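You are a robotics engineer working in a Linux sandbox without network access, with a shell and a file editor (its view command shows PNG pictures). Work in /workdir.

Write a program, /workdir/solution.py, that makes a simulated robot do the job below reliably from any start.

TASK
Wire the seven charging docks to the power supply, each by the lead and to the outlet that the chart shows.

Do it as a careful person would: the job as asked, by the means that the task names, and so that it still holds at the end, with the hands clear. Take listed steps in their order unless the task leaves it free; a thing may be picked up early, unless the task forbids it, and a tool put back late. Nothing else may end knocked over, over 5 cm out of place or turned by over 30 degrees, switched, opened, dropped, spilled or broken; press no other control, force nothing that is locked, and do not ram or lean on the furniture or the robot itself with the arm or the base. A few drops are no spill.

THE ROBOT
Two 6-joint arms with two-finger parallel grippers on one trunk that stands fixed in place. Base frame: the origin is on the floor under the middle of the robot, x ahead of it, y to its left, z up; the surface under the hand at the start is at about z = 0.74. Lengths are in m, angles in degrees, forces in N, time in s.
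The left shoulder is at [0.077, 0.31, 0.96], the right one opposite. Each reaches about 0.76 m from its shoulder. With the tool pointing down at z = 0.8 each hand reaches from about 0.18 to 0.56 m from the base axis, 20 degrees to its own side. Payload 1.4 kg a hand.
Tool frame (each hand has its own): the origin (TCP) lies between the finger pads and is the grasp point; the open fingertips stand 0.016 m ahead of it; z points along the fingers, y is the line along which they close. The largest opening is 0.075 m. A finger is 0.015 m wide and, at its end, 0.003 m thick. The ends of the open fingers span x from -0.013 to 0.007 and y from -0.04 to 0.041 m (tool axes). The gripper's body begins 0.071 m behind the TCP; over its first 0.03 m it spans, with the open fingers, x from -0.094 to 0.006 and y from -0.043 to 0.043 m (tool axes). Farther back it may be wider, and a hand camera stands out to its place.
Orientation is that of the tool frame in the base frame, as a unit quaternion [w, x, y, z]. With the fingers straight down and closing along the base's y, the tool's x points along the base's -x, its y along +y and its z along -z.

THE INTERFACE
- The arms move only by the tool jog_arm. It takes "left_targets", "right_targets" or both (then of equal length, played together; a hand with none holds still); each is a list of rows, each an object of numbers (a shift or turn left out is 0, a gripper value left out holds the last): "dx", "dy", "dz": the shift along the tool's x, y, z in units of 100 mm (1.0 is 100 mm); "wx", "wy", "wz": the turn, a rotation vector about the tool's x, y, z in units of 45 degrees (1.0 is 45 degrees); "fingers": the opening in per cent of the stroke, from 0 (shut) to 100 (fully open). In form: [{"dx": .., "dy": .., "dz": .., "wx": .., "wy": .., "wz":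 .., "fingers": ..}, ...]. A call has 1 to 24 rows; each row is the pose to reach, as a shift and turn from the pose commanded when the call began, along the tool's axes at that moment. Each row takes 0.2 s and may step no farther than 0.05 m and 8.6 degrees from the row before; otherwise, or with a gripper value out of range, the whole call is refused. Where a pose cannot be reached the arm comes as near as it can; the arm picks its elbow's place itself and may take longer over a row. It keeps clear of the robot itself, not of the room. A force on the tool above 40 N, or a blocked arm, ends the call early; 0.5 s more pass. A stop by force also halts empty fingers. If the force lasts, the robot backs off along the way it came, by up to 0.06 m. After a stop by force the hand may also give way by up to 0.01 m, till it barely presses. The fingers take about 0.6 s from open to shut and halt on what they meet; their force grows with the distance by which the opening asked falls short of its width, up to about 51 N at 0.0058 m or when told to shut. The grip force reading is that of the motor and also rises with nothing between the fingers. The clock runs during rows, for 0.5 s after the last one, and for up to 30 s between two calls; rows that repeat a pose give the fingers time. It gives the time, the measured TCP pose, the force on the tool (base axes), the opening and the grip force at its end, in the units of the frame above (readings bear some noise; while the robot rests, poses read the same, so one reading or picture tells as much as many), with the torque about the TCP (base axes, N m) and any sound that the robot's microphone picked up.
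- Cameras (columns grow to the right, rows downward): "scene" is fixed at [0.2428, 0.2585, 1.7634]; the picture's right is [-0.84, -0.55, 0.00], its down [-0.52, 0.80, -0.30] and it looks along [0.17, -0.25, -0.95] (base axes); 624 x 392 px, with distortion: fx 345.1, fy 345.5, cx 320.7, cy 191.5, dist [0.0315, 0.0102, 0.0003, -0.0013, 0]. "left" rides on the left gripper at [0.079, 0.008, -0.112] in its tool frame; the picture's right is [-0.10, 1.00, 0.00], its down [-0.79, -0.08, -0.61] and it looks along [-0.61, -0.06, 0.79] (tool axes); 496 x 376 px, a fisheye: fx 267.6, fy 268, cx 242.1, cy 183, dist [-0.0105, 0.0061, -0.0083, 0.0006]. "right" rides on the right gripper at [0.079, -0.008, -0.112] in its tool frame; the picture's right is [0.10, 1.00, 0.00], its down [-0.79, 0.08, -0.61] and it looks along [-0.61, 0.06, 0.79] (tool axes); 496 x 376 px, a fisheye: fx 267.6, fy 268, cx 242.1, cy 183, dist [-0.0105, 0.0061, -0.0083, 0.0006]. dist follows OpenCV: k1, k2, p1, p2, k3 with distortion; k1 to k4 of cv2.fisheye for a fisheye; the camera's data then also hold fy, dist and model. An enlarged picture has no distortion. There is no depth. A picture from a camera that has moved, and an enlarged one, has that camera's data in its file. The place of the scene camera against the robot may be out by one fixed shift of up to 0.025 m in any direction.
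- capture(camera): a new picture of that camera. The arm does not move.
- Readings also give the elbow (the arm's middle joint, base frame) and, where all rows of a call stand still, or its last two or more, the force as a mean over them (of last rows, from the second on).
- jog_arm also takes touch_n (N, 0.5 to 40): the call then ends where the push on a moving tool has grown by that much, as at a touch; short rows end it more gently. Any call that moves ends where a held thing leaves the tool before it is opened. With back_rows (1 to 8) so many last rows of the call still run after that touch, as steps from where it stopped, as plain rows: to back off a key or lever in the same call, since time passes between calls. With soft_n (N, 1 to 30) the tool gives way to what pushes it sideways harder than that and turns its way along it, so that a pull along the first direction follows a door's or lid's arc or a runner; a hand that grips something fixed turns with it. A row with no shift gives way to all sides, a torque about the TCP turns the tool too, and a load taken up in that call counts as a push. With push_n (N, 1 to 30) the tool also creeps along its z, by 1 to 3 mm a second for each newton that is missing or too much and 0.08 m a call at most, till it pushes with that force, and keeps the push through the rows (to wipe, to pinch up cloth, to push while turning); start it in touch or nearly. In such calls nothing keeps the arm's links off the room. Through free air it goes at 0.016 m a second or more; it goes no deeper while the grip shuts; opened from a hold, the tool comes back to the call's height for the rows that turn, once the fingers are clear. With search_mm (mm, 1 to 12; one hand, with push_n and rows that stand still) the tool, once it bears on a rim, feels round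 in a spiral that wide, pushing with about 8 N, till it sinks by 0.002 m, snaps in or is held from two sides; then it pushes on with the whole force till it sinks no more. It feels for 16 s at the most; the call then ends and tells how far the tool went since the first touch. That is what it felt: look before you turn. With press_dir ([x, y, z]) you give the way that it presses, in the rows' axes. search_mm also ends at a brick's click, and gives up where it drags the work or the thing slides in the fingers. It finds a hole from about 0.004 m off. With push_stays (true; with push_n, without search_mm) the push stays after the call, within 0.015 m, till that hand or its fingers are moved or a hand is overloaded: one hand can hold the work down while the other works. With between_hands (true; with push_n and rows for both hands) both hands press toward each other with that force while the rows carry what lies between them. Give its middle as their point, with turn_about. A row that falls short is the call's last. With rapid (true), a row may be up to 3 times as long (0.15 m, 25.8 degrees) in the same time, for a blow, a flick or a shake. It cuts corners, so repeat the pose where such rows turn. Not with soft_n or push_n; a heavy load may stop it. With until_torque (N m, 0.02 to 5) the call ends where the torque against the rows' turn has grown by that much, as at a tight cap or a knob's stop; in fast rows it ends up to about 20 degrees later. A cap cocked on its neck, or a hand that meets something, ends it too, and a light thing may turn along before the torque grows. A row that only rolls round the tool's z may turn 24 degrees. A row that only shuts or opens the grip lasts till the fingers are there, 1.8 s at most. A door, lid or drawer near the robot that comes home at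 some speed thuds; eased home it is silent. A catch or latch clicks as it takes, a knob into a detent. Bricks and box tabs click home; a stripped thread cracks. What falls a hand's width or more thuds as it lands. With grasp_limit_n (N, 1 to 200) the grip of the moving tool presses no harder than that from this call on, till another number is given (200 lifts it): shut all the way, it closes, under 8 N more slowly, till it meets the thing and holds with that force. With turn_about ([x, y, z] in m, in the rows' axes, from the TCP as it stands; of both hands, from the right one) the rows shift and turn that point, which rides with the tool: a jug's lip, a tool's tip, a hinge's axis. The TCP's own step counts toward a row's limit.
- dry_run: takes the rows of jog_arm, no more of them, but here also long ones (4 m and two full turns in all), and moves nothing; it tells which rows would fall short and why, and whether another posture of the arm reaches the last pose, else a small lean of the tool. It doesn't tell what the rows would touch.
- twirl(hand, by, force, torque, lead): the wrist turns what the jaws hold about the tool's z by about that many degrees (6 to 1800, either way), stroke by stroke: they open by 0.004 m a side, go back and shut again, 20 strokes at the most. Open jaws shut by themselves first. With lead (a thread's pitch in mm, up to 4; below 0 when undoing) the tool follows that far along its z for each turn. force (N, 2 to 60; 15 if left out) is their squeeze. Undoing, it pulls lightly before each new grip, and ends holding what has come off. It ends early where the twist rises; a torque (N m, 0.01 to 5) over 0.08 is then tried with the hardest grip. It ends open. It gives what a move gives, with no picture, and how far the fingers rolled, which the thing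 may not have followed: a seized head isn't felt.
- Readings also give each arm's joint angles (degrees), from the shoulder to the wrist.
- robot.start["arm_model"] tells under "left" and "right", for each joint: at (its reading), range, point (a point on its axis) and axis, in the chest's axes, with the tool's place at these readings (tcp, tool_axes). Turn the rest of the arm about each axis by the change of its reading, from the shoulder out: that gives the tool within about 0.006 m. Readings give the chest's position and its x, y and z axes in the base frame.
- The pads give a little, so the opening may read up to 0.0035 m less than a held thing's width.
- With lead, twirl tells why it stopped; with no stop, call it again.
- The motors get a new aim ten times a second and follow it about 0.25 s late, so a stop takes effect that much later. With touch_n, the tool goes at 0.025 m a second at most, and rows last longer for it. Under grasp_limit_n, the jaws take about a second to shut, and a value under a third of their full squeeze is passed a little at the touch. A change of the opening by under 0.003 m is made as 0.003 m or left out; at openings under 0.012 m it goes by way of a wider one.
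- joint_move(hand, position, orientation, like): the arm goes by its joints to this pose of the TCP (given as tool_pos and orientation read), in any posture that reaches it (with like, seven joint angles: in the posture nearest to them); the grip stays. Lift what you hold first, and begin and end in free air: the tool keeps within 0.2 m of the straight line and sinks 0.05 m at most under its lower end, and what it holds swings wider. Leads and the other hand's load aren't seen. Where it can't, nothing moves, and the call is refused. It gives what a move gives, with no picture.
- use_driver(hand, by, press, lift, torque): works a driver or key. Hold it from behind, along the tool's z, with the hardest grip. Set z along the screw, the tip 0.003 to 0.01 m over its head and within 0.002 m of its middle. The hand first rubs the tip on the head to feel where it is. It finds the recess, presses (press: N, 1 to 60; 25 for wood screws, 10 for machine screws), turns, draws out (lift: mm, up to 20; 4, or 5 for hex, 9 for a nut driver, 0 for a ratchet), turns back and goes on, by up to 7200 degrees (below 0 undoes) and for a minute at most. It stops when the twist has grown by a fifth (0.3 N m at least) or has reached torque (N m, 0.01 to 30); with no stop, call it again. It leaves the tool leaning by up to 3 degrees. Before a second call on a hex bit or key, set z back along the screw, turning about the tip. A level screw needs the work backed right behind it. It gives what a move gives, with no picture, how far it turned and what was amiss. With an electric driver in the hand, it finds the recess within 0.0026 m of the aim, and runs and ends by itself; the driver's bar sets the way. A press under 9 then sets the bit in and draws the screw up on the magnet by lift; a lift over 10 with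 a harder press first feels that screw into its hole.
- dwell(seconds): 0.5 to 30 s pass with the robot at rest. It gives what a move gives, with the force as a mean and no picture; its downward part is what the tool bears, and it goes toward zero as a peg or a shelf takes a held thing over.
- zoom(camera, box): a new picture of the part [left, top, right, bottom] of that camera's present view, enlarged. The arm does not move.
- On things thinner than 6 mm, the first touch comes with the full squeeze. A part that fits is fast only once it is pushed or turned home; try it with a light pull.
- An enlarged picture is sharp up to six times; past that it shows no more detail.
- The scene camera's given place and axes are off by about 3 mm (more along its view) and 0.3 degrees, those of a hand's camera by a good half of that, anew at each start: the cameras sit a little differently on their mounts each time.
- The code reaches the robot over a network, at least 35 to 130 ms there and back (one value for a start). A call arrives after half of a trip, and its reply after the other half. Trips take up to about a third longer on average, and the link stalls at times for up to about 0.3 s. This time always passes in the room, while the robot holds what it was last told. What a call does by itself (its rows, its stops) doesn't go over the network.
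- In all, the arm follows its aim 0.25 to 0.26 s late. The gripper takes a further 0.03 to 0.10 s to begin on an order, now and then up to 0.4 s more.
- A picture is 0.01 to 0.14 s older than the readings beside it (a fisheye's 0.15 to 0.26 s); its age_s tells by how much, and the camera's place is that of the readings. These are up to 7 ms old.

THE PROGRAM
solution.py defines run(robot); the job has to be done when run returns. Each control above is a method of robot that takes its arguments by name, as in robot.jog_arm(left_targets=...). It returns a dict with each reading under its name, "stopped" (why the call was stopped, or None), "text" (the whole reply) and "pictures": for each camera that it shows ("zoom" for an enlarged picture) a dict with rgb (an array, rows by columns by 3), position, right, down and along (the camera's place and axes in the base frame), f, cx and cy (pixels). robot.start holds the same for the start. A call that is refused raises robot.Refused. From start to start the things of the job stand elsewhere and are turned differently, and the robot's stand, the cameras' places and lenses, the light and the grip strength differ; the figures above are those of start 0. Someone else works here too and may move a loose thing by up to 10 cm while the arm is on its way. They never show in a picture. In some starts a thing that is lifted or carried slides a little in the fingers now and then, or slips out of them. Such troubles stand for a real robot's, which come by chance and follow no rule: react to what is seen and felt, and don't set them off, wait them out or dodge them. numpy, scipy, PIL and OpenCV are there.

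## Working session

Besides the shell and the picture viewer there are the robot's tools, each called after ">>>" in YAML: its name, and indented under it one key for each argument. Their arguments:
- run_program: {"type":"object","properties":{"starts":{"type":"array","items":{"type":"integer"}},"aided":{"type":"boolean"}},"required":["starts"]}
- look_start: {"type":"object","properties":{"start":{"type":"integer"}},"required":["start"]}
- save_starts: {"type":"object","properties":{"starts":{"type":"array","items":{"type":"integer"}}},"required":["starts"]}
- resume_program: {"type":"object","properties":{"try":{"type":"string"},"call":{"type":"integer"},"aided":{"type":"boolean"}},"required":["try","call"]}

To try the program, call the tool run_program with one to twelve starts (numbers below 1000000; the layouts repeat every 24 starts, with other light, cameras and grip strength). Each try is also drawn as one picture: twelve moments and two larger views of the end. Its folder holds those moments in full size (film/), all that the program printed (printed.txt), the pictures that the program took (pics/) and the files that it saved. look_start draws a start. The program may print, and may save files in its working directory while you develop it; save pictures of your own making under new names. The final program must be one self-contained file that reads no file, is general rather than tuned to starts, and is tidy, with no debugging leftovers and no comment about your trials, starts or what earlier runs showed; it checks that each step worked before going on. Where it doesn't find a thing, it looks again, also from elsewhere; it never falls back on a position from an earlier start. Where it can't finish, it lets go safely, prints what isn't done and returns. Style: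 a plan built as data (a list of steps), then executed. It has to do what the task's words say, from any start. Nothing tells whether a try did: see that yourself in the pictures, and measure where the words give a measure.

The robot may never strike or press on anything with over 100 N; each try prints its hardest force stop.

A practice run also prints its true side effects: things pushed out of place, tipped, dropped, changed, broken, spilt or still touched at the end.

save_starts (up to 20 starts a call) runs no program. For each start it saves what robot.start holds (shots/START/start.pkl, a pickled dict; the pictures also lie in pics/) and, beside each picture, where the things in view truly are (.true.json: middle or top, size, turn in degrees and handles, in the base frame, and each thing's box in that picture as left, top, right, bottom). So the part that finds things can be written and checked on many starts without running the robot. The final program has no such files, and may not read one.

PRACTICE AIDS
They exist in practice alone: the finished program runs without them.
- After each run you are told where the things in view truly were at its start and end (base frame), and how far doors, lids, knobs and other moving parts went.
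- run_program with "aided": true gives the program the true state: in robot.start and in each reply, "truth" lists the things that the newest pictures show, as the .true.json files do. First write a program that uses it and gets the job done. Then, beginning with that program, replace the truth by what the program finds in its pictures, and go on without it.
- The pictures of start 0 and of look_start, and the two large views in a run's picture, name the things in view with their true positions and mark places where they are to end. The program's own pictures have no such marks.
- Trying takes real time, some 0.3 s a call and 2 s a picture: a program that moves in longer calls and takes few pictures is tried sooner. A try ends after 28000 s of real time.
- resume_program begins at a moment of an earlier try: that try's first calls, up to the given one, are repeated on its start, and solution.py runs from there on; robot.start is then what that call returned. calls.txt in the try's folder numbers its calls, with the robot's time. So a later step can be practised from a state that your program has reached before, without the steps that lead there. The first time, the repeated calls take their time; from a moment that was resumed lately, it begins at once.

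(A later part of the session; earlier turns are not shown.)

>>> run_program:
  starts: [127,128,130,139,140,121,129,123,133,131,134,142]

```text
start 127: the program ran to its end; ended at 1355 s after 866 calls; force stops 0; side effects: none; picture: runs/023_start127/film.png
truly, at the start (base frame, m): red lead middle [0.391, 0.255, 0.743]; red plug middle [0.501, 0.293, 0.747], turned 97.0 degrees; red plug middle [0.507, 0.247, 0.747], turned 97.0 degrees; blue lead middle [0.268, 0.097, 0.744]; blue plug middle [0.356, 0.178, 0.747], turned 124.0 degrees; blue plug middle [0.379, 0.132, 0.748], turned 117.0 degrees; yellow lead middle [0.328, 0.147, 0.744]; yellow plug middle [0.447, 0.134, 0.747], turned 72.0 degrees; yellow plug middle [0.426, 0.089, 0.747], turned 73.0 degrees; green lead middle [0.344, 0.063, 0.743]; green plug middle [0.458, 0.032, 0.747], turned 64.0 degrees; green plug middle [0.437, -0.008, 0.747], turned 64.0 degrees; white lead middle [0.282, -0.08, 0.743]; white plug middle [0.398, -0.098, 0.747], turned 70.0 degrees; white plug middle [0.383, -0.141, 0.747], turned 70.0 degrees; orange lead middle [0.265, -0.222, 0.743]
truly, at the end (base frame, m): red lead middle [0.424, 0.169, 0.767]; red plug middle [0.556, 0.16, 0.819], turned 90.0 degrees; red plug middle [0.481, 0.1, 0.764], turned 90.0 degrees; blue lead middle [0.415, -0.025, 0.782]; blue plug middle [0.48, 0.02, 0.764], turned 89.0 degrees; blue plug middle [0.556, -0.02, 0.819], turned 90.0 degrees; yellow lead middle [0.425, -0.085, 0.779]; yellow plug middle [0.556, -0.11, 0.819], turned 90.0 degrees; yellow plug middle [0.48, -0.14, 0.765], turned 90.0 degrees; green lead middle [0.435, 0.174, 0.777]; green plug middle [0.481, 0.06, 0.764], turned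 90.0 degrees; green plug middle [0.556, 0.25, 0.819], turned 90.0 degrees; white lead middle [0.434, 0.065, 0.773]; white plug middle [0.481, -0.02, 0.764], turned 90.0 degrees; white plug middle [0.556, 0.07, 0.819], turned 91.0 degrees; orange lead middle [0.424, -0.216, 0.767]
.5 h32.1 p-2.8) 1 place (-157.2 -50.7 -22.7 h35.6 p0.0) hold (5.7 0.0 -9.4 h0.0 p27.0)
[c808 v153] tug blue (-155.0 -80.0 -17.5 h30.0 p0.0)
[c811 v154] cable 0.0 0.69
[c816 v154] down 5.2 [0.58 1.03 4.7 ]
[c817 v154] grip 0.0022
[c818 v154]   haul (-183.3 -67.8 -12.4 h35.9 p-29.8) strain 0.1 0.0022
[c819 v154]   haul (-190.8 -101.0 -18.2 h30.1 p-26.9) strain 0.3 0.0022
[c825 v155] survey right -56 blue(-154.7 -90.8 -19.6 h7.3 p-6.5)
[c827 v156] crossing 0
[c827 v156] choice insert right 0.06 (-151.8 -92.0 -20.0 h8.8 p-1.9) 1 place (-151.8 -92.0 -20.0 h8.8 p-1.9) hold (13.4 0.0 -9.2 h0.0 p8.0)
[c830 v157] hover (-151.0 -91.0 -18.2 h8.4 p0.5) 1.00 (-153.6 -91.6 -15.7 h8.6 p-2.3) 1.00 (-158.9 -93.0 -10.9 h9.7 p-6.1) 0.67 (-151.8 -91.2 -17.4 h8.4 p-0.2) 1.00
[c834 v157] down 1.2 [-1.   -0.84  1.18]
[c835 v157] grip 0.0135
[c837 v158] held (13.8 -0.3 -10.6 h-0.4 p8.6) 0.87 heel [-11.77   0.19  -4.57] expected [-11.68   0.    -4.83] w 0.0135
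[c837 v158] fit True draped False
[c838 v158]   haul (-171.1 -95.2 79.0 h8.5 p-8.8) strain 0.3 0.0135
[c839 v158]   haul (-126.3 -69.6 79.0 h6.7 p-9.0) strain 0.2 0.0135
[c840 v158]   haul (-78.2 -47.7 80.5 h4.4 p-8.7) strain 0.4 0.0135
[c841 v158]   haul (-30.2 -24.3 79.9 h2.5 p-8.4) strain 0.2 0.0135
[c842 v158]   haul (15.5 -0.5 81.4 h0.4 p-8.2) strain 0.6 0.0135
[c843 v158]   haul (15.4 1.9 54.6 h0.4 p-8.5) strain 0.7 0.0135
[c846 v160] held (13.9 -0.2 -10.6 h-0.0 p9.5) 0.9 heel [-11.96   0.18  -4.36] expected [-11.77   0.19  -4.57] w 0.0135
[c846 v160] socket True [-0.   -0.1   2.06] tip [-14.32   1.23  -0.94] bias [-0.09  0.55 -1.11  0.49 -0.13  0.07] elbow 57
[c847 v160] near [0.49 0.22 0.21]
[c848 v160] poke [6.66 0.05 0.25]
[c849 v160]   push (4, 4) [ 7.88 -0.58  1.21] 0.0135 
[c850 v160]   push (8, 11, 11) [13.11 -1.41  1.25] 0.0135 
[c851 v160]   stop: stopped in row 5 (right hand): the arm was blocked (hand on something outside); the commanded pose is now the measured one
[c851 v160]   push (11, 15, 18, 20, 20) [17.95  0.73  0.91] 0.0135 snap
[c854 v160] ===== check_all ()
[c865 v164] shortfalls {'battery dock': [0.0, -0.1], 'mister dock': [0.1, 0.1], 'outlet 1': [0.1, 0.1], 'outlet 2': [-0.2, -0.0], 'outlet 3': [-0.0, -0.1], 'outlet 4': [0.0, 0.0], 'outlet 5': [-0.1, -0.1], 'outlet 6': [-0.0, 0.0], 'outlet 7': [-0.0, -0.1], 'pager dock': [-0.1], 'radio dock': [-0.3, -0.4], 'scanner dock': [0.4, 0.1], 'scrubber dock': [0.1, 0.1], 'torch dock': [0.0]} set()
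[c865 v164] ===== finish ()
real time 1875 in calls 1779

start 128: the program ran to its end; ended at 1447 s after 911 calls; force stops 0; side effects: none; picture: runs/023_start128/film.png
truly, at the start (base frame, m): red lead middle [0.378, 0.177, 0.744]; red plug middle [0.498, 0.184, 0.747], turned 85.0 degrees; red plug middle [0.484, 0.142, 0.747], turned 88.0 degrees; blue lead middle [0.336, 0.13, 0.744]; blue plug middle [0.441, 0.08, 0.747], turned 56.0 degrees; blue plug middle [0.418, 0.047, 0.747], turned 55.0 degrees; yellow lead middle [0.323, -0.061, 0.743]; yellow plug middle [0.431, -0.015, 0.747], turned 102.0 degrees; yellow plug middle [0.44, -0.06, 0.747], turned 102.0 degrees; green lead middle [0.335, -0.15, 0.743]; green plug middle [0.444, -0.108, 0.747], turned 100.0 degrees; green plug middle [0.452, -0.153, 0.747], turned 100.0 degrees; white lead middle [0.328, -0.252, 0.743]; white plug middle [0.432, -0.198, 0.747], turned 106.0 degrees; white plug middle [0.445, -0.242, 0.747], turned 106.0 degrees; orange lead middle [0.366, -0.326, 0.743]
truly, at the end (base frame, m): red lead middle [0.425, 0.075, 0.767]; red plug middle [0.555, 0.061, 0.818], turned 89.0 degrees; red plug middle [0.48, 0.001, 0.764], turned 88.0 degrees; blue lead middle [0.445, -0.043, 0.784]; blue plug middle [0.556, -0.12, 0.819], turned 90.0 degrees; blue plug middle [0.48, -0.08, 0.764], turned 89.0 degrees; yellow lead middle [0.426, -0.184, 0.77]; yellow plug middle [0.556, -0.21, 0.819], turned 90.0 degrees; yellow plug middle [0.481, -0.24, 0.764], turned 90.0 degrees; green lead middle [0.438, 0.074, 0.775]; green plug middle [0.481, -0.04, 0.764], turned 89.0 degrees; green plug middle [0.556, 0.15, 0.819], turned 90.0 degrees; white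 lead middle [0.435, -0.035, 0.77]; white plug middle [0.481, -0.12, 0.764], turned 89.0 degrees; white plug middle [0.556, -0.03, 0.819], turned 90.0 degrees; orange lead middle [0.424, -0.315, 0.767]
0.0 0.71
[c849 v161] down 4.6 [ 1.15 -0.47  4.15]
[c850 v161] grip 0.0023
[c851 v161]   haul (-153.3 112.5 -12.6 h25.8 p-27.4) strain 0.2 0.0023
[c852 v161]   haul (-156.9 148.9 6.2 h29.7 p-26.8) strain 0.4 0.0023
[c853 v161]   haul (-197.3 127.3 -19.2 h30.3 p-27.3) strain 0.5 0.0023
[c860 v162] survey right 175 blue(-120.0 177.3 -19.2 h70.6 p5.5)
[c862 v163] crossing 0
[c862 v163] choice insert right 0.08 (-115.7 178.6 -18.4 h68.7 p-2.2) 1 place (-115.7 178.6 -18.4 h68.7 p-2.2) hold (14.0 0.0 -11.0 h0.0 p0.0)
[c865 v164] hover (-118.0 181.4 -16.7 h69.1 p-1.9) 0.85 (-118.8 178.2 -14.1 h68.9 p-2.1) 0.93 (-120.4 171.6 -8.8 h68.5 p-4.2) 0.54 (-118.1 180.7 -15.9 h68.8 p-0.2) 0.93
[c873 v164] down 2.1 [ 2.54 -0.48  0.14]
[c874 v164] grip 0.0137
[c876 v165] held (12.3 0.2 -11.0 h0.4 p1.0) 0.91 heel [-9.59 -0.1  -5.64] expected [-9.67  0.   -5.73] w 0.0137
[c876 v165] fit True draped False
[c877 v165]   haul (-135.1 124.5 80.5 h69.0 p-2.2) strain 0.6 0.0137
[c878 v165]   haul (-84.3 84.6 80.2 h46.1 p-1.7) strain 0.4 0.0137
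[c879 v165]   haul (-34.8 42.5 78.7 h22.9 p-1.8) strain 0.4 0.0137
[c880 v165]   haul (17.7 1.5 80.6 h-0.5 p-0.9) strain 0.3 0.0137
[c881 v165]   haul (17.2 -1.8 54.8 h-0.8 p-1.1) strain 0.3 0.0137
[c884 v167] held (12.0 0.2 -10.9 h0.5 p0.9) 0.91 heel [-9.27 -0.12 -5.82] expected [-9.58 -0.09 -5.65] w 0.0137
[c884 v167] socket True [ 0.   -0.42  0.12] tip [-13.72   0.76  -0.2 ] bias [ 0.01 -0.09 -0.37 -0.14  0.07 -0.1 ] elbow 93
[c889 v167] near [-4.42  0.46  0.6 ]
[c890 v167] poke [ 3.48 -0.35  0.13]
[c891 v167]   push (4, 4) [ 5.68 -1.06  1.98] 0.0137 
[c892 v167]   push (8, 11, 11) [ 8.9  -1.85  3.47] 0.0137 
[c893 v167]   stop: stopped in row 5 (right hand): the arm was blocked; the commanded pose is now the measured one
[c893 v167]   push (11, 15, 18, 20, 20) [ 9.99 -0.15  2.49] 0.0137 
[c895 v167]   stop: stopped in row 9 (right hand): the arm was blocked; the commanded pose is now the measured one
[c895 v167]   push (12, 18, 23, 26, 26) [15.36 -0.37  3.29] 0.0137 snap
[c899 v167] ===== check_all ()
[c910 v171] shortfalls {'battery dock': [0.0, -0.4], 'mister dock': [0.2, -0.0], 'outlet 1': [0.1, 0.3], 'outlet 2': [-0.3, -0.1], 'outlet 3': [-0.4, -0.1], 'outlet 4': [0.1, 0.3], 'outlet 5': [-0.2, -0.2], 'outlet 6': [-0.4, -0.2], 'outlet 7': [0.0, 0.5], 'pager dock': [-0.1], 'radio dock': [0.2, 0.0], 'scanner dock': [0.2, 0.2], 'scrubber dock': [0.1, 0.2], 'torch dock': [-0.0]} set()
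[c910 v171] ===== finish ()
real time 1969 in calls 1867

start 130: the program ran to its end; ended at 1271 s after 850 calls; force stops 0; side effects: none; picture: runs/023_start130/film.png
truly, at the start (base frame, m): red lead middle [0.258, 0.16, 0.743]; red plug middle [0.367, 0.203, 0.747], turned 100.0 degrees; red plug middle [0.375, 0.158, 0.747], turned 100.0 degrees; blue lead middle [0.333, 0.03, 0.743]; blue plug middle [0.441, 0.076, 0.747], turned 102.0 degrees; blue plug middle [0.45, 0.031, 0.747], turned 102.0 degrees; yellow lead middle [0.259, -0.001, 0.744]; yellow plug middle [0.376, -0.008, 0.748], turned 77.0 degrees; yellow plug middle [0.365, -0.051, 0.747], turned 77.0 degrees; green lead middle [0.341, -0.098, 0.743]; green plug middle [0.448, -0.046, 0.747], turned 98.0 degrees; green plug middle [0.454, -0.091, 0.747], turned 98.0 degrees; white lead middle [0.258, -0.204, 0.745]; white plug middle [0.372, -0.174, 0.747], turned 98.0 degrees; white plug middle [0.373, -0.212, 0.748], turned 92.0 degrees; orange lead middle [0.268, -0.222, 0.744]
truly, at the end (base frame, m): red lead middle [0.423, 0.069, 0.768]; red plug middle [0.556, 0.06, 0.819], turned 90.0 degrees; red plug middle [0.481, 0.0, 0.764], turned 90.0 degrees; blue lead middle [0.423, -0.135, 0.801]; blue plug middle [0.556, -0.12, 0.819], turned 90.0 degrees; blue plug middle [0.48, -0.08, 0.764], turned 90.0 degrees; yellow lead middle [0.427, -0.183, 0.77]; yellow plug middle [0.556, -0.21, 0.819], turned 90.0 degrees; yellow plug middle [0.481, -0.24, 0.764], turned 90.0 degrees; green lead middle [0.437, 0.073, 0.778]; green plug middle [0.48, -0.04, 0.764], turned 89.0 degrees; green plug middle [0.556, 0.15, 0.819], turned 91.0 degrees; white lead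 middle [0.459, -0.132, 0.775]; white plug middle [0.481, -0.12, 0.764], turned 90.0 degrees; white plug middle [0.556, -0.031, 0.819], turned 92.0 degrees; orange lead middle [0.424, -0.313, 0.767]
grip 0.0018
[c796 v141]   haul (-203.1 159.5 -13.5 h23.6 p-28.7) strain 0.2 0.0019
[c797 v141]   haul (-151.2 143.4 6.7 h29.9 p-26.9) strain 0.3 0.0019
[c798 v141]   haul (-190.4 118.8 -18.9 h29.6 p-26.9) strain 0.3 0.0019
[c805 v142] survey right 140 blue(-168.7 160.7 -20.1 h71.1 p7.8)
[c807 v143] crossing 0
[c807 v143] choice insert right 0.01 (-169.0 161.7 -19.3 h69.1 p-3.2) 1 place (-169.0 161.7 -19.3 h69.1 p-3.2) hold (14.0 0.0 -11.0 h0.0 p0.0)
[c810 v144] hover (-169.4 163.3 -17.3 h68.4 p0.2) 1.00 (-170.4 160.4 -15.1 h68.6 p-2.0) 1.00 (-172.1 154.9 -10.8 h69.1 p-6.1) 0.67 (-169.6 162.8 -17.0 h68.4 p0.1) 1.00
[c813 v144] down 0.6 [0.51 1.62 0.62]
[c814 v144] grip 0.0133
[c816 v145] held (12.7 -0.2 -11.3 h0.0 p1.3) 0.88 heel [-9.98  0.18 -5.34] expected [-9.35  0.   -5.35] w 0.0133
[c816 v145] fit True draped False
[c817 v145]   haul (-188.5 115.0 81.1 h68.9 p0.0) strain 0.2 0.0133
[c818 v145]   haul (-135.8 87.5 79.9 h51.6 p-0.4) strain 0.2 0.0133
[c819 v145]   haul (-83.2 58.8 81.7 h34.6 p-0.6) strain 0.4 0.0133
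[c820 v145]   haul (-34.2 29.8 80.1 h17.5 p-0.7) strain 0.3 0.0133
[c821 v145]   haul (15.1 0.0 80.7 h-0.2 p-1.5) strain 0.2 0.0133
[c822 v145]   haul (16.7 1.1 56.2 h-0.2 p-1.5) strain 0.8 0.0133
[c825 v147] held (12.5 -0.2 -11.2 h0.0 p1.5) 0.88 heel [-9.87  0.15 -5.38] expected [-9.99  0.17 -5.34] w 0.0133
[c825 v147] socket True [0.   0.15 0.24] tip [-12.66   0.13   0.49] bias [-0.04  0.   -0.15 -0.4   0.07 -0.07] elbow 81
[c828 v147] near [-4.88 -0.16 -0.2 ]
[c829 v147] poke [ 4.59 -0.28 -0.68]
[c830 v147]   push (4, 4) [6.88 0.14 0.28] 0.0133 
[c831 v147]   push (8, 11, 11) [10.11  0.71  1.  ] 0.0133 
[c832 v147]   stop: stopped in row 5 (right hand): the arm was blocked; the commanded pose is now the measured one
[c832 v147]   push (11, 15, 18, 20, 20) [10.64 -0.41  0.21] 0.0133 
[c834 v147]   stop: stopped in row 9 (right hand): the arm was blocked; the commanded pose is now the measured one
[c834 v147]   push (12, 18, 23, 26, 26) [15.22 -0.63  1.13] 0.0133 snap
[c838 v147] ===== check_all ()
[c849 v151] shortfalls {'battery dock': [-0.0, -0.1], 'mister dock': [0.1, 0.1], 'outlet 1': [-0.5, -0.1], 'outlet 2': [0.4, 0.8], 'outlet 3': [-0.1, 1.6], 'outlet 4': [-0.3, -0.0], 'outlet 5': [-0.1, -0.2], 'outlet 6': [-0.3, 0.1], 'outlet 7': [0.2, -0.1], 'pager dock': [-0.0], 'radio dock': [-0.4, -0.0], 'scanner dock': [0.1, 0.3], 'scrubber dock': [-0.0, -0.1], 'torch dock': [0.4]} set()
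[c849 v151] ===== finish ()
real time 1899 in calls 1810

start 139: the program ran to its end; ended at 2176 s after 1373 calls; force stops 1, the hardest at 40 N; side effects: none; picture: runs/023_start139/film.png
truly, at the start (base frame, m): red lead middle [0.391, 0.122, 0.744]; red plug middle [0.49, 0.184, 0.747], turned 110.0 degrees; red plug middle [0.507, 0.142, 0.747], turned 111.0 degrees; blue lead middle [0.356, 0.1, 0.746]; blue plug middle [0.474, 0.084, 0.748], turned 75.0 degrees; blue plug middle [0.456, 0.038, 0.747], turned 69.0 degrees; yellow lead middle [0.288, -0.03, 0.743]; yellow plug middle [0.403, -0.013, 0.747], turned 87.0 degrees; yellow plug middle [0.401, -0.059, 0.747], turned 87.0 degrees; green lead middle [0.309, -0.113, 0.743]; green plug middle [0.425, -0.1, 0.747], turned 85.0 degrees; green plug middle [0.421, -0.146, 0.747], turned 85.0 degrees; white lead middle [0.306, -0.234, 0.743]; white plug middle [0.413, -0.189, 0.747], turned 99.0 degrees; white plug middle [0.423, -0.234, 0.747], turned 104.0 degrees; orange lead middle [0.26, -0.3, 0.745]
truly, at the end (base frame, m): red lead middle [0.453, -0.002, 0.793]; red plug middle [0.556, 0.06, 0.819], turned -90.0 degrees; red plug middle [0.479, 0.0, 0.763], turned 90.0 degrees; blue lead middle [0.443, -0.068, 0.819]; blue plug middle [0.48, -0.079, 0.764], turned -92.0 degrees; blue plug middle [0.556, -0.12, 0.819], turned -90.0 degrees; yellow lead middle [0.44, -0.176, 0.783]; yellow plug middle [0.481, -0.24, 0.764], turned 90.0 degrees; yellow plug middle [0.556, -0.21, 0.819], turned 90.0 degrees; green lead middle [0.486, 0.039, 0.789]; green plug middle [0.478, -0.04, 0.764], turned 90.0 degrees; green plug middle [0.555, 0.149, 0.819], turned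 93.0 degrees; white lead middle [0.443, -0.018, 0.779]; white plug middle [0.479, -0.119, 0.764], turned 87.0 degrees; white plug middle [0.555, -0.03, 0.819], turned 92.0 degrees; orange lead middle [0.445, -0.314, 0.772]
(18.7 179.5 56.9 h-0.1 p-3.5) strain 0.8 0.0134
[c1320 v251] held (11.3 -0.0 -11.0 h0.1 p3.6) 0.84 heel [-8.87  0.05 -5.34] expected [-9.3   0.06 -5.1 ] w 0.0134
[c1320 v251] socket True [ 0.    0.91 -0.67] tip [-13.1    0.76   1.68] bias [ 0.07  0.03 -0.06 -0.69  0.01 -0.06] elbow 71
[c1322 v251] near [-3.87 -0.    0.12]
[c1323 v251] poke [ 5.72  1.67 -1.86]
[c1324 v251]   push (4, 4) [7.41 0.09 0.11] 0.0134 
[c1325 v251]   push (8, 11, 11) [12.44  0.76  0.88] 0.0134 
[c1326 v251]   push (11, 15, 18, 20, 20) [20.21  1.58  2.43] 0.0134 snap
[c1330 v251] ===== connect ('scrubber dock',)
[c1333 v252] survey right 70 blue(-111.0 21.6 -19.3 h-26.5 p-6.1)
[c1335 v253] crossing 0
[c1335 v253] choice insert right 0.00 (-109.6 18.1 -20.3 h-28.0 p-1.8) 1 place (-109.6 18.1 -20.3 h-28.0 p-1.8) hold (11.0 0.0 -11.0 h0.0 p0.0)
[c1338 v254] hover (-109.0 19.1 -17.7 h-27.9 p0.4) 1.00 (-111.4 20.1 -15.9 h-27.7 p-1.4) 1.00 (-116.0 22.1 -12.4 h-27.3 p-4.8) 0.91 (-110.2 19.6 -16.8 h-27.8 p-0.4) 1.00
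[c1341 v254] down 1.0 [0.31 1.86 1.02]
[c1342 v254] grip 0.0134
[c1344 v255] held (11.0 0.2 -11.5 h0.8 p1.6) 0.82 heel [-8.35 -0.04 -5.1 ] expected [-8.88  0.   -5.05] w 0.0134
[c1344 v255] fit True draped False
[c1345 v255]   haul (-156.4 47.6 80.3 h-27.4 p-0.1) strain 0.1 0.0134
[c1346 v255]   haul (-97.6 31.6 79.1 h-18.7 p-0.5) strain 0.4 0.0134
[c1347 v255]   haul (-40.4 16.5 80.6 h-9.9 p-1.3) strain 0.1 0.0134
[c1348 v255]   haul (16.2 -0.5 80.6 h-0.7 p-2.2) strain 0.5 0.0134
[c1349 v255]   haul (18.9 2.3 56.2 h-0.7 p-1.7) strain 0.7 0.0134
[c1352 v257] held (10.5 0.2 -11.3 h0.3 p1.5) 0.88 heel [-7.87 -0.14 -5.4 ] expected [-8.35 -0.05 -5.1 ] w 0.0134
[c1352 v257] socket True [-0.   -0.85 -0.01] tip [-14.44  -0.04  -0.76] bias [-0.2  -0.21 -0.04 -0.67  0.17 -0.13] elbow 86
[c1354 v257] near [-2.4  -0.13  0.49]
[c1355 v257] poke [ 4.8  -0.11 -0.01]
[c1356 v257]   push (4, 4) [ 6.5  -0.5   1.11] 0.0134 
[c1357 v257]   push (8, 11, 11) [11.78 -1.71  2.3 ] 0.0134 
[c1358 v257]   push (11, 15, 18, 20, 20) [19.2  -2.91  4.39] 0.0134 snap
[c1372 v261] shortfalls {'battery dock': [0.1, -0.1], 'mister dock': [0.3, 0.2], 'outlet 1': [0.2, 0.7], 'outlet 2': [0.7, 1.8], 'outlet 3': [-0.3, -0.5], 'outlet 4': [1.0, 1.7], 'outlet 5': [-0.2, 0.6], 'outlet 6': [-0.6, 0.0], 'outlet 7': [-0.2, -0.1], 'pager dock': [-0.1], 'radio dock': [-1.2, -0.4], 'scanner dock': [-1.2, -0.4], 'scrubber dock': [-0.3, 0.4], 'torch dock': [0.6]} set()
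[c1372 v261] ===== finish ()
real time 3073 in calls 2942

start 140: the program ran to its end; ended at 1053 s after 689 calls; force stops 0; side effects: none; picture: runs/023_start140/film.png
truly, at the start (base frame, m): red lead middle [0.411, 0.076, 0.743]; red plug middle [0.519, 0.114, 0.747], turned 104.0 degrees; red plug middle [0.53, 0.069, 0.747], turned 104.0 degrees; blue lead middle [0.265, 0.03, 0.743]; blue plug middle [0.382, 0.037, 0.747], turned 82.0 degrees; blue plug middle [0.376, -0.008, 0.747], turned 82.0 degrees; yellow lead middle [0.293, -0.104, 0.743]; yellow plug middle [0.404, -0.064, 0.747], turned 98.0 degrees; yellow plug middle [0.41, -0.11, 0.747], turned 98.0 degrees; green lead middle [0.31, -0.18, 0.743]; green plug middle [0.425, -0.153, 0.747], turned 92.0 degrees; green plug middle [0.426, -0.199, 0.747], turned 92.0 degrees; white lead middle [0.271, -0.288, 0.745]; white plug middle [0.381, -0.247, 0.747], turned 101.0 degrees; white plug middle [0.387, -0.29, 0.748], turned 95.0 degrees; orange lead middle [0.312, -0.329, 0.743]
truly, at the end (base frame, m): red lead middle [0.433, 0.031, 0.77]; red plug middle [0.556, 0.01, 0.819], turned 90.0 degrees; red plug middle [0.481, -0.05, 0.764], turned 90.0 degrees; blue lead middle [0.424, -0.184, 0.801]; blue plug middle [0.556, -0.17, 0.819], turned 90.0 degrees; blue plug middle [0.481, -0.13, 0.764], turned 90.0 degrees; yellow lead middle [0.424, -0.234, 0.777]; yellow plug middle [0.556, -0.26, 0.819], turned 90.0 degrees; yellow plug middle [0.481, -0.29, 0.764], turned 90.0 degrees; green lead middle [0.433, 0.025, 0.77]; green plug middle [0.48, -0.09, 0.764], turned 89.0 degrees; green plug middle [0.556, 0.1, 0.819], turned 91.0 degrees; white lead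 middle [0.434, -0.085, 0.771]; white plug middle [0.481, -0.17, 0.764], turned 89.0 degrees; white plug middle [0.556, -0.08, 0.819], turned 90.0 degrees; orange lead middle [0.424, -0.366, 0.767]
 -0.8   2.75] 0.0134 snap
[c623 v123] ===== connect ('scrubber dock',)
[c625 v124] survey right 208 blue(-118.6 216.2 -18.8 h50.3 p-3.5)
[c627 v125] crossing 0
[c627 v125] choice tug left 0.27 (-110.5 219.2 -19.7 h51.2 p-4.2) 1 place (-137.9 184.1 -22.7 h54.7 p0.0) hold (5.7 0.0 -9.4 h0.0 p27.0)
[c628 v125] tug blue (-140.0 150.0 -17.5 h60.0 p0.0)
[c632 v126] cable 0.5 0.77
[c637 v126] down 3.4 [ 1.67 -1.78  3.29]
[c638 v126] grip 0.0022
[c639 v126]   haul (-153.0 157.2 -14.3 h55.5 p-26.5) strain 0.1 0.0022
[c640 v126]   haul (-159.0 117.5 -16.5 h60.6 p-26.8) strain 0.7 0.0022
[c647 v127] survey right 150 blue(-141.5 157.6 -20.0 h65.9 p5.3)
[c649 v128] crossing 0
[c649 v128] choice insert right 0.00 (-138.7 158.3 -19.4 h63.3 p-2.3) 1 place (-138.7 158.3 -19.4 h63.3 p-2.3) hold (11.0 0.0 -11.0 h0.0 p0.0)
[c652 v129] hover (-139.3 161.9 -17.4 h63.2 p0.4) 1.00 (-140.6 158.8 -15.1 h63.5 p-1.9) 1.00 (-143.1 152.0 -10.3 h64.9 p-5.2) 0.65 (-139.5 161.5 -17.1 h63.3 p0.2) 1.00
[c656 v129] down -0.2 [-0.82 -0.5  -0.24]
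[c657 v129] grip 0.0134
[c659 v130] held (11.9 0.1 -10.0 h-0.0 p2.1) 0.97 heel [-9.33 -0.07 -6.48] expected [-8.71  0.   -6.11] w 0.0134
[c659 v130] fit True draped False
[c660 v130]   haul (-163.4 114.7 79.5 h63.4 p-0.6) strain 0.4 0.0134
[c661 v130]   haul (-102.0 77.1 77.3 h42.3 p-1.6) strain 0.3 0.0134
[c662 v130]   haul (-41.8 39.8 79.9 h21.5 p-1.8) strain 0.4 0.0134
[c663 v130]   haul (17.2 1.1 79.9 h0.1 p-2.0) strain 0.2 0.0134
[c664 v130]   haul (16.8 -0.4 56.0 h-0.2 p-2.2) strain 0.7 0.0134
[c667 v132] held (11.6 0.0 -9.9 h0.1 p1.9) 0.94 heel [-8.98 -0.03 -6.67] expected [-9.33 -0.07 -6.48] w 0.0134
[c667 v132] socket True [ 0.   -0.49 -0.04] tip [-13.24  -1.4   -1.27] bias [-0.1   0.16 -0.37 -0.2  -0.09 -0.01] elbow 94
[c670 v132] near [-5.62 -0.52 -0.54]
[c671 v132] poke [ 4.44 -0.33  0.07]
[c672 v132]   push (4, 4) [ 5.9  -0.8   1.68] 0.0134 
[c673 v132]   push (8, 11, 11) [11.85 -2.16  2.49] 0.0134 
[c674 v132]   push (11, 15, 18, 20, 20) [18.94 -3.37  4.74] 0.0134 snap
[c678 v132] ===== check_all ()
[c688 v136] shortfalls {'battery dock': [0.1, -0.1], 'mister dock': [0.1, 0.0], 'outlet 1': [-0.0, -0.1], 'outlet 2': [0.1, 0.3], 'outlet 3': [-0.2, -0.1], 'outlet 4': [0.1, 0.3], 'outlet 5': [-0.1, -0.0], 'outlet 6': [-0.4, 0.0], 'outlet 7': [0.1, -0.0], 'pager dock': [0.0], 'radio dock': [-0.5, -0.1], 'scanner dock': [0.1, 0.0], 'scrubber dock': [0.1, 0.1], 'torch dock': [0.2]} set()
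[c688 v136] ===== finish ()
real time 1483 in calls 1400

start 121: the program ran to its end; ended at 1111 s after 733 calls; force stops 0; side effects: none; picture: runs/023_start121/film.png
truly, at the start (base frame, m): red lead middle [0.261, 0.035, 0.743]; red plug middle [0.346, 0.116, 0.747], turned 122.0 degrees; red plug middle [0.37, 0.077, 0.747], turned 122.0 degrees; blue lead middle [0.355, -0.02, 0.743]; blue plug middle [0.455, 0.042, 0.747], turned 111.0 degrees; blue plug middle [0.471, -0.002, 0.747], turned 110.0 degrees; yellow lead middle [0.289, -0.07, 0.744]; yellow plug middle [0.404, -0.045, 0.748], turned 93.0 degrees; yellow plug middle [0.405, -0.091, 0.747], turned 91.0 degrees; green lead middle [0.347, -0.131, 0.743]; green plug middle [0.464, -0.129, 0.747], turned 80.0 degrees; green plug middle [0.456, -0.174, 0.747], turned 80.0 degrees; white lead middle [0.276, -0.239, 0.743]; white plug middle [0.391, -0.215, 0.747], turned 90.0 degrees; white plug middle [0.391, -0.261, 0.747], turned 90.0 degrees; orange lead middle [0.403, -0.358, 0.743]
truly, at the end (base frame, m): red lead middle [0.423, 0.018, 0.768]; red plug middle [0.555, 0.01, 0.819], turned 90.0 degrees; red plug middle [0.481, -0.05, 0.764], turned 90.0 degrees; blue lead middle [0.427, -0.188, 0.796]; blue plug middle [0.556, -0.17, 0.818], turned 89.0 degrees; blue plug middle [0.481, -0.13, 0.764], turned 90.0 degrees; yellow lead middle [0.427, -0.233, 0.77]; yellow plug middle [0.556, -0.26, 0.819], turned 90.0 degrees; yellow plug middle [0.481, -0.29, 0.764], turned 90.0 degrees; green lead middle [0.436, 0.024, 0.777]; green plug middle [0.481, -0.09, 0.764], turned 90.0 degrees; green plug middle [0.556, 0.1, 0.819], turned 90.0 degrees; white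 lead middle [0.433, -0.085, 0.773]; white plug middle [0.481, -0.17, 0.764], turned 89.0 degrees; white plug middle [0.556, -0.08, 0.819], turned 90.0 degrees; orange lead middle [0.424, -0.366, 0.767]
 v133]   stop: stopped in row 3 (right hand): the arm was blocked; the commanded pose is now the measured one
[c681 v133]   push (8, 11, 11) [ 6.5  -0.18  0.71] 0.0135 
[c683 v133]   stop: stopped in row 7 (right hand): the arm was blocked; the commanded pose is now the measured one
[c683 v133]   push (11, 15, 18, 20, 20) [14.92 -0.44  1.97] 0.0135 snap
[c687 v133] ===== connect ('scrubber dock',)
[c689 v134] survey right 199 blue(-144.0 201.0 -18.2 h48.8 p-1.6)
[c691 v135] crossing 0
[c691 v135] choice insert right 0.18 (-140.0 201.3 -18.7 h50.6 p-2.0) 1 place (-140.0 201.3 -18.7 h50.6 p-2.0) hold (14.0 0.0 -14.5 h0.0 p0.0)
[c694 v136] hover (-139.9 204.0 -16.7 h50.7 p-0.1) 0.92 (-141.7 201.5 -14.3 h50.5 p-1.6) 0.92 (-145.2 195.8 -8.6 h49.6 p-2.5) 0.49 (-140.3 203.4 -16.0 h50.5 p0.2) 0.92
[c698 v136] down 1.4 [0.11 0.51 1.37]
[c699 v136] grip 0.0135
[c701 v137] held (11.6 0.1 -16.2 h3.8 p0.6) 0.49 heel [-8.81  0.49 -0.55] expected [-9.7   0.   -0.81] w 0.0135
[c701 v137] fit True draped False
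[c702 v137]   haul (-175.7 159.8 84.6 h50.6 p-1.1) strain 0.3 0.0135
[c703 v137]   haul (-127.7 119.9 82.8 h37.1 p-1.4) strain 0.2 0.0135
[c704 v137]   haul (-78.3 80.2 85.3 h23.7 p-1.0) strain 0.1 0.0135
[c705 v137]   haul (-31.2 41.3 85.7 h9.8 p-0.8) strain 0.3 0.0135
[c706 v137]   haul (18.4 0.5 85.8 h-3.7 p-0.6) strain 0.3 0.0135
[c707 v137]   haul (17.3 0.5 60.3 h-3.8 p-0.7) strain 0.5 0.0133
[c710 v139] held (11.2 0.6 -16.1 h6.1 p1.0) 0.86 heel [-8.47  0.31 -0.63] expected [-8.82  0.48 -0.55] w 0.0133
[c710 v139] socket True [ 0.   -0.8  -0.42] tip [-13.38   1.27   0.54] bias [-0.09 -0.1  -0.19 -0.29  0.06  0.04] elbow 96
[c713 v139] near [-5.62  0.56  0.47]
[c714 v139] poke [ 3.7   0.08 -1.15]
[c715 v139]   push (4, 4) [ 5.29 -0.11  0.3 ] 0.0131 
[c716 v139]   push (8, 11, 11) [ 8.98 -0.75  1.64] 0.0131 
[c717 v139]   stop: stopped in row 5 (right hand): the arm was blocked; the commanded pose is now the measured one
[c717 v139]   push (11, 15, 18, 20, 20) [13.76  0.33  1.3 ] 0.0131 snap
[c721 v139] ===== check_all ()
[c732 v143] shortfalls {'battery dock': [0.1, -0.0], 'mister dock': [-0.1, -0.0], 'outlet 1': [-0.0, -0.1], 'outlet 2': [-0.2, 0.0], 'outlet 3': [-0.1, -0.1], 'outlet 4': [0.1, 0.2], 'outlet 5': [-0.2, -0.2], 'outlet 6': [-0.0, 0.2], 'outlet 7': [-0.1, -0.2], 'pager dock': [0.0], 'radio dock': [-0.4, -0.2], 'scanner dock': [0.7, 0.2], 'scrubber dock': [0.3, 0.2], 'torch dock': [0.2]} set()
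[c732 v143] ===== finish ()
real time 1551 in calls 1470

start 129: the program ran to its end; ended at 1002 s after 697 calls; force stops 0; side effects: none; picture: runs/023_start129/film.png
truly, at the start (base frame, m): red lead middle [0.281, 0.147, 0.743]; red plug middle [0.398, 0.125, 0.747], turned 63.0 degrees; red plug middle [0.377, 0.083, 0.747], turned 63.0 degrees; blue lead middle [0.348, -0.006, 0.743]; blue plug middle [0.456, 0.039, 0.747], turned 101.0 degrees; blue plug middle [0.465, -0.006, 0.747], turned 101.0 degrees; yellow lead middle [0.255, -0.104, 0.743]; yellow plug middle [0.366, -0.068, 0.747], turned 97.0 degrees; yellow plug middle [0.372, -0.113, 0.747], turned 97.0 degrees; green lead middle [0.357, -0.154, 0.743]; green plug middle [0.459, -0.092, 0.747], turned 106.0 degrees; green plug middle [0.472, -0.136, 0.747], turned 106.0 degrees; white lead middle [0.325, -0.288, 0.743]; white plug middle [0.428, -0.233, 0.747], turned 107.0 degrees; white plug middle [0.442, -0.276, 0.747], turned 107.0 degrees; orange lead middle [0.403, -0.374, 0.743]
truly, at the end (base frame, m): red lead middle [0.42, 0.014, 0.769]; red plug middle [0.556, 0.01, 0.819], turned 90.0 degrees; red plug middle [0.48, -0.05, 0.764], turned 89.0 degrees; blue lead middle [0.422, -0.181, 0.804]; blue plug middle [0.556, -0.17, 0.819], turned 90.0 degrees; blue plug middle [0.481, -0.13, 0.764], turned 90.0 degrees; yellow lead middle [0.427, -0.232, 0.77]; yellow plug middle [0.556, -0.26, 0.819], turned 90.0 degrees; yellow plug middle [0.479, -0.29, 0.764], turned 90.0 degrees; green lead middle [0.437, 0.024, 0.778]; green plug middle [0.48, -0.089, 0.764], turned 87.0 degrees; green plug middle [0.556, 0.1, 0.819], turned 90.0 degrees;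 white lead middle [0.435, -0.085, 0.769]; white plug middle [0.481, -0.17, 0.764], turned 89.0 degrees; white plug middle [0.556, -0.08, 0.819], turned 90.0 degrees; orange lead middle [0.424, -0.365, 0.767]
eft 0.28 (-115.4 224.3 -18.1 h49.2 p-0.9) 1 place (-153.3 178.5 -22.7 h51.0 p0.0) hold (5.7 0.0 -9.4 h0.0 p27.0)
[c637 v122] tug blue (-155.0 150.0 -17.5 h60.0 p0.0)
[c641 v123] cable 0.0 0.8
[c644 v123] down 2.8 [ 2.08 -1.87  2.72]
[c645 v123] grip 0.0022
[c646 v123]   haul (-168.3 150.6 -12.7 h51.5 p-27.0) strain 0.0 0.0018
[c647 v123]   haul (-182.9 101.2 -17.9 h60.1 p-27.1) strain 0.3 0.0018
[c654 v124] survey right 150 blue(-161.6 152.0 -19.7 h69.8 p4.5)
[c656 v125] crossing 0
[c656 v125] choice insert right 0.00 (-160.4 150.3 -20.2 h68.0 p-3.4) 1 place (-160.4 150.3 -20.2 h68.0 p-3.4) hold (11.0 0.0 -11.0 h0.0 p0.0)
[c659 v126] hover (-160.1 154.9 -17.7 h67.6 p0.5) 1.00 (-161.1 151.9 -15.4 h67.9 p-1.8) 1.00 (-163.0 146.1 -10.9 h68.6 p-5.8) 0.69 (-160.3 154.4 -17.3 h67.7 p0.4) 1.00
[c664 v126] down 1.2 [0.77 0.66 1.19]
[c665 v126] grip 0.0137
[c667 v127] held (11.4 0.0 -11.3 h-0.3 p3.2) 0.84 heel [-8.91 -0.08 -5.11] expected [-5.8   0.   -4.14] w 0.0137
[c667 v127] fit True draped False
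[c668 v127]   haul (-175.6 109.4 81.8 h68.5 p0.6) strain 0.1 0.0137
[c669 v127]   haul (-126.4 82.9 80.5 h51.4 p-0.3) strain 0.3 0.0137
[c670 v127]   haul (-77.6 55.8 80.9 h34.4 p-1.5) strain 0.0 0.0137
[c671 v127]   haul (-29.5 29.1 81.6 h17.4 p-2.4) strain 0.2 0.0137
[c672 v127]   haul (16.6 0.2 79.5 h0.5 p-3.3) strain 0.1 0.0137
[c673 v127]   haul (17.6 -0.8 55.6 h-0.1 p-3.3) strain 0.3 0.0137
[c676 v129] held (10.7 -0.1 -10.9 h-0.0 p2.7) 0.94 heel [-8.14  0.07 -5.58] expected [-8.9  -0.05 -5.12] w 0.0137
[c676 v129] socket True [ 0.   -0.68 -0.03] tip [-13.05   0.34   0.36] bias [-0.11  0.12 -0.49  0.08 -0.11 -0.11] elbow 96
[c677 v129] near [-0.92 -0.02  0.5 ]
[c678 v129] poke [ 3.55 -1.74 -2.45]
[c679 v129]   push (4, 4) [ 6.86 -1.09  1.25] 0.0137 
[c680 v129]   push (8, 11, 11) [10.99 -2.76  2.65] 0.0137 
[c681 v129]   stop: stopped in row 5 (right hand): the arm was blocked; the commanded pose is now the measured one
[c681 v129]   push (11, 15, 18, 20, 20) [16.35 -0.5   1.72] 0.0137 snap
[c685 v129] ===== check_all ()
[c696 v133] shortfalls {'battery dock': [-0.2, -0.2], 'mister dock': [-0.2, -0.1], 'outlet 1': [-0.1, 0.1], 'outlet 2': [0.1, 0.1], 'outlet 3': [-0.5, -0.3], 'outlet 4': [-0.3, -0.0], 'outlet 5': [0.5, 0.8], 'outlet 6': [-0.5, -0.3], 'outlet 7': [0.7, 0.8], 'pager dock': [-0.1], 'radio dock': [-0.1, 0.2], 'scanner dock': [-0.0, 0.2], 'scrubber dock': [-0.2, -0.1], 'torch dock': [0.1]} set()
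[c696 v133] ===== finish ()
real time 1471 in calls 1395

start 123: the program ran to its end; ended at 1018 s after 691 calls; force stops 0; side effects: none; picture: runs/023_start123/film.png
truly, at the start (base frame, m): red lead middle [0.408, 0.228, 0.743]; red plug middle [0.499, 0.228, 0.747], turned 113.0 degrees; red plug middle [0.517, 0.185, 0.747], turned 113.0 degrees; blue lead middle [0.317, 0.176, 0.743]; blue plug middle [0.431, 0.203, 0.747], turned 92.0 degrees; blue plug middle [0.433, 0.157, 0.747], turned 92.0 degrees; yellow lead middle [0.274, 0.053, 0.743]; yellow plug middle [0.381, 0.102, 0.747], turned 103.0 degrees; yellow plug middle [0.391, 0.057, 0.747], turned 103.0 degrees; green lead middle [0.354, 0.009, 0.743]; green plug middle [0.456, 0.072, 0.747], turned 101.0 degrees; green plug middle [0.465, 0.027, 0.747], turned 101.0 degrees; white lead middle [0.297, -0.143, 0.743]; white plug middle [0.393, -0.076, 0.747], turned 114.0 degrees; white plug middle [0.412, -0.118, 0.747], turned 114.0 degrees; orange lead middle [0.41, -0.311, 0.743]
truly, at the end (base frame, m): red lead middle [0.462, 0.2, 0.768]; red plug middle [0.556, 0.16, 0.818], turned 90.0 degrees; red plug middle [0.481, 0.1, 0.764], turned 90.0 degrees; blue lead middle [0.423, -0.034, 0.802]; blue plug middle [0.556, -0.02, 0.819], turned 90.0 degrees; blue plug middle [0.481, 0.02, 0.764], turned 90.0 degrees; yellow lead middle [0.426, -0.083, 0.771]; yellow plug middle [0.556, -0.11, 0.819], turned 90.0 degrees; yellow plug middle [0.481, -0.14, 0.764], turned 90.0 degrees; green lead middle [0.439, 0.17, 0.777]; green plug middle [0.481, 0.06, 0.764], turned 90.0 degrees; green plug middle [0.556, 0.25, 0.819], turned 90.0 degrees; white lead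 middle [0.434, 0.065, 0.771]; white plug middle [0.481, -0.02, 0.764], turned 90.0 degrees; white plug middle [0.556, 0.07, 0.819], turned 90.0 degrees; orange lead middle [0.424, -0.216, 0.767]
ear [-0.94 -0.47  0.1 ]
[c642 v126] poke [ 2.78  1.1  -3.62]
[c643 v126]   push (4, 4) [ 7.08 -0.09  0.42] 0.0133 
[c644 v126]   push (8, 11, 11) [12.44  0.87  1.48] 0.0133 
[c645 v126]   stop: stopped in row 5 (left hand): the arm was blocked; the commanded pose is now the measured one
[c645 v126]   push (11, 15, 18, 20, 20) [15.81 -0.1   0.96] 0.0133 snap
[c649 v126] ===== connect ('scrubber dock',)
[c651 v127] survey left 209 blue(-129.8 219.0 -19.9 h59.6 p3.3)
[c653 v128] crossing 0
[c653 v128] choice insert left 0.01 (-128.6 219.1 -20.1 h57.9 p-2.4) 1 place (-128.6 219.1 -20.1 h57.9 p-2.4) hold (11.2 0.0 -12.2 h0.0 p-6.0)
[c656 v129] hover (-126.7 220.3 -18.0 h57.5 p0.8) 1.00 (-128.5 217.8 -16.2 h57.4 p-1.1) 1.00 (-132.4 212.4 -12.2 h57.1 p-5.0) 0.63 (-127.0 219.9 -17.7 h57.5 p0.7) 1.00
[c658 v129] down 1.5 [-0.45 -0.99  1.51]
[c659 v129] grip 0.0133
[c661 v130] held (9.3 0.1 -13.2 h0.3 p-5.4) 0.86 heel [-6.12 -0.04 -4.22] expected [-8.96  0.   -4.16] w 0.0133
[c661 v130] fit True draped False
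[c662 v130]   haul (-154.7 175.8 82.7 h57.0 p7.2) strain 0.0 0.0133
[c663 v130]   haul (-110.8 131.5 82.5 h42.6 p6.6) strain 0.2 0.0133
[c664 v130]   haul (-65.2 88.5 83.2 h28.4 p6.3) strain 0.2 0.0133
[c665 v130]   haul (-23.1 45.6 81.2 h14.2 p5.5) strain 0.3 0.0133
[c666 v130]   haul (19.4 -0.2 83.8 h-0.4 p5.6) strain 0.2 0.0133
[c667 v130]   haul (20.2 -1.4 60.6 h-0.2 p5.4) strain 0.7 0.0133
[c670 v132] held (8.3 0.1 -12.7 h0.3 p-5.8) 0.86 heel [-5.07 -0.12 -4.69] expected [-6.13 -0.03 -4.22] w 0.0133
[c670 v132] socket True [-0.    0.91  1.47] tip [-13.47  -0.6   -1.65] bias [-0.06  0.19 -0.32 -0.11  0.13 -0.05] elbow 65
[c672 v132] near [-3.06 -0.34 -0.41]
[c673 v132] poke [ 4.58  0.83 -3.54]
[c674 v132]   push (4, 4) [ 7.03 -0.07  0.05] 0.0133 
[c675 v132]   push (8, 11, 11) [10.69  1.28  1.32] 0.0133 
[c676 v132]   stop: stopped in row 5 (left hand): the arm was blocked; the commanded pose is now the measured one
[c676 v132]   push (11, 15, 18, 20, 20) [15.52 -0.27  0.52] 0.0133 snap
[c680 v132] ===== check_all ()
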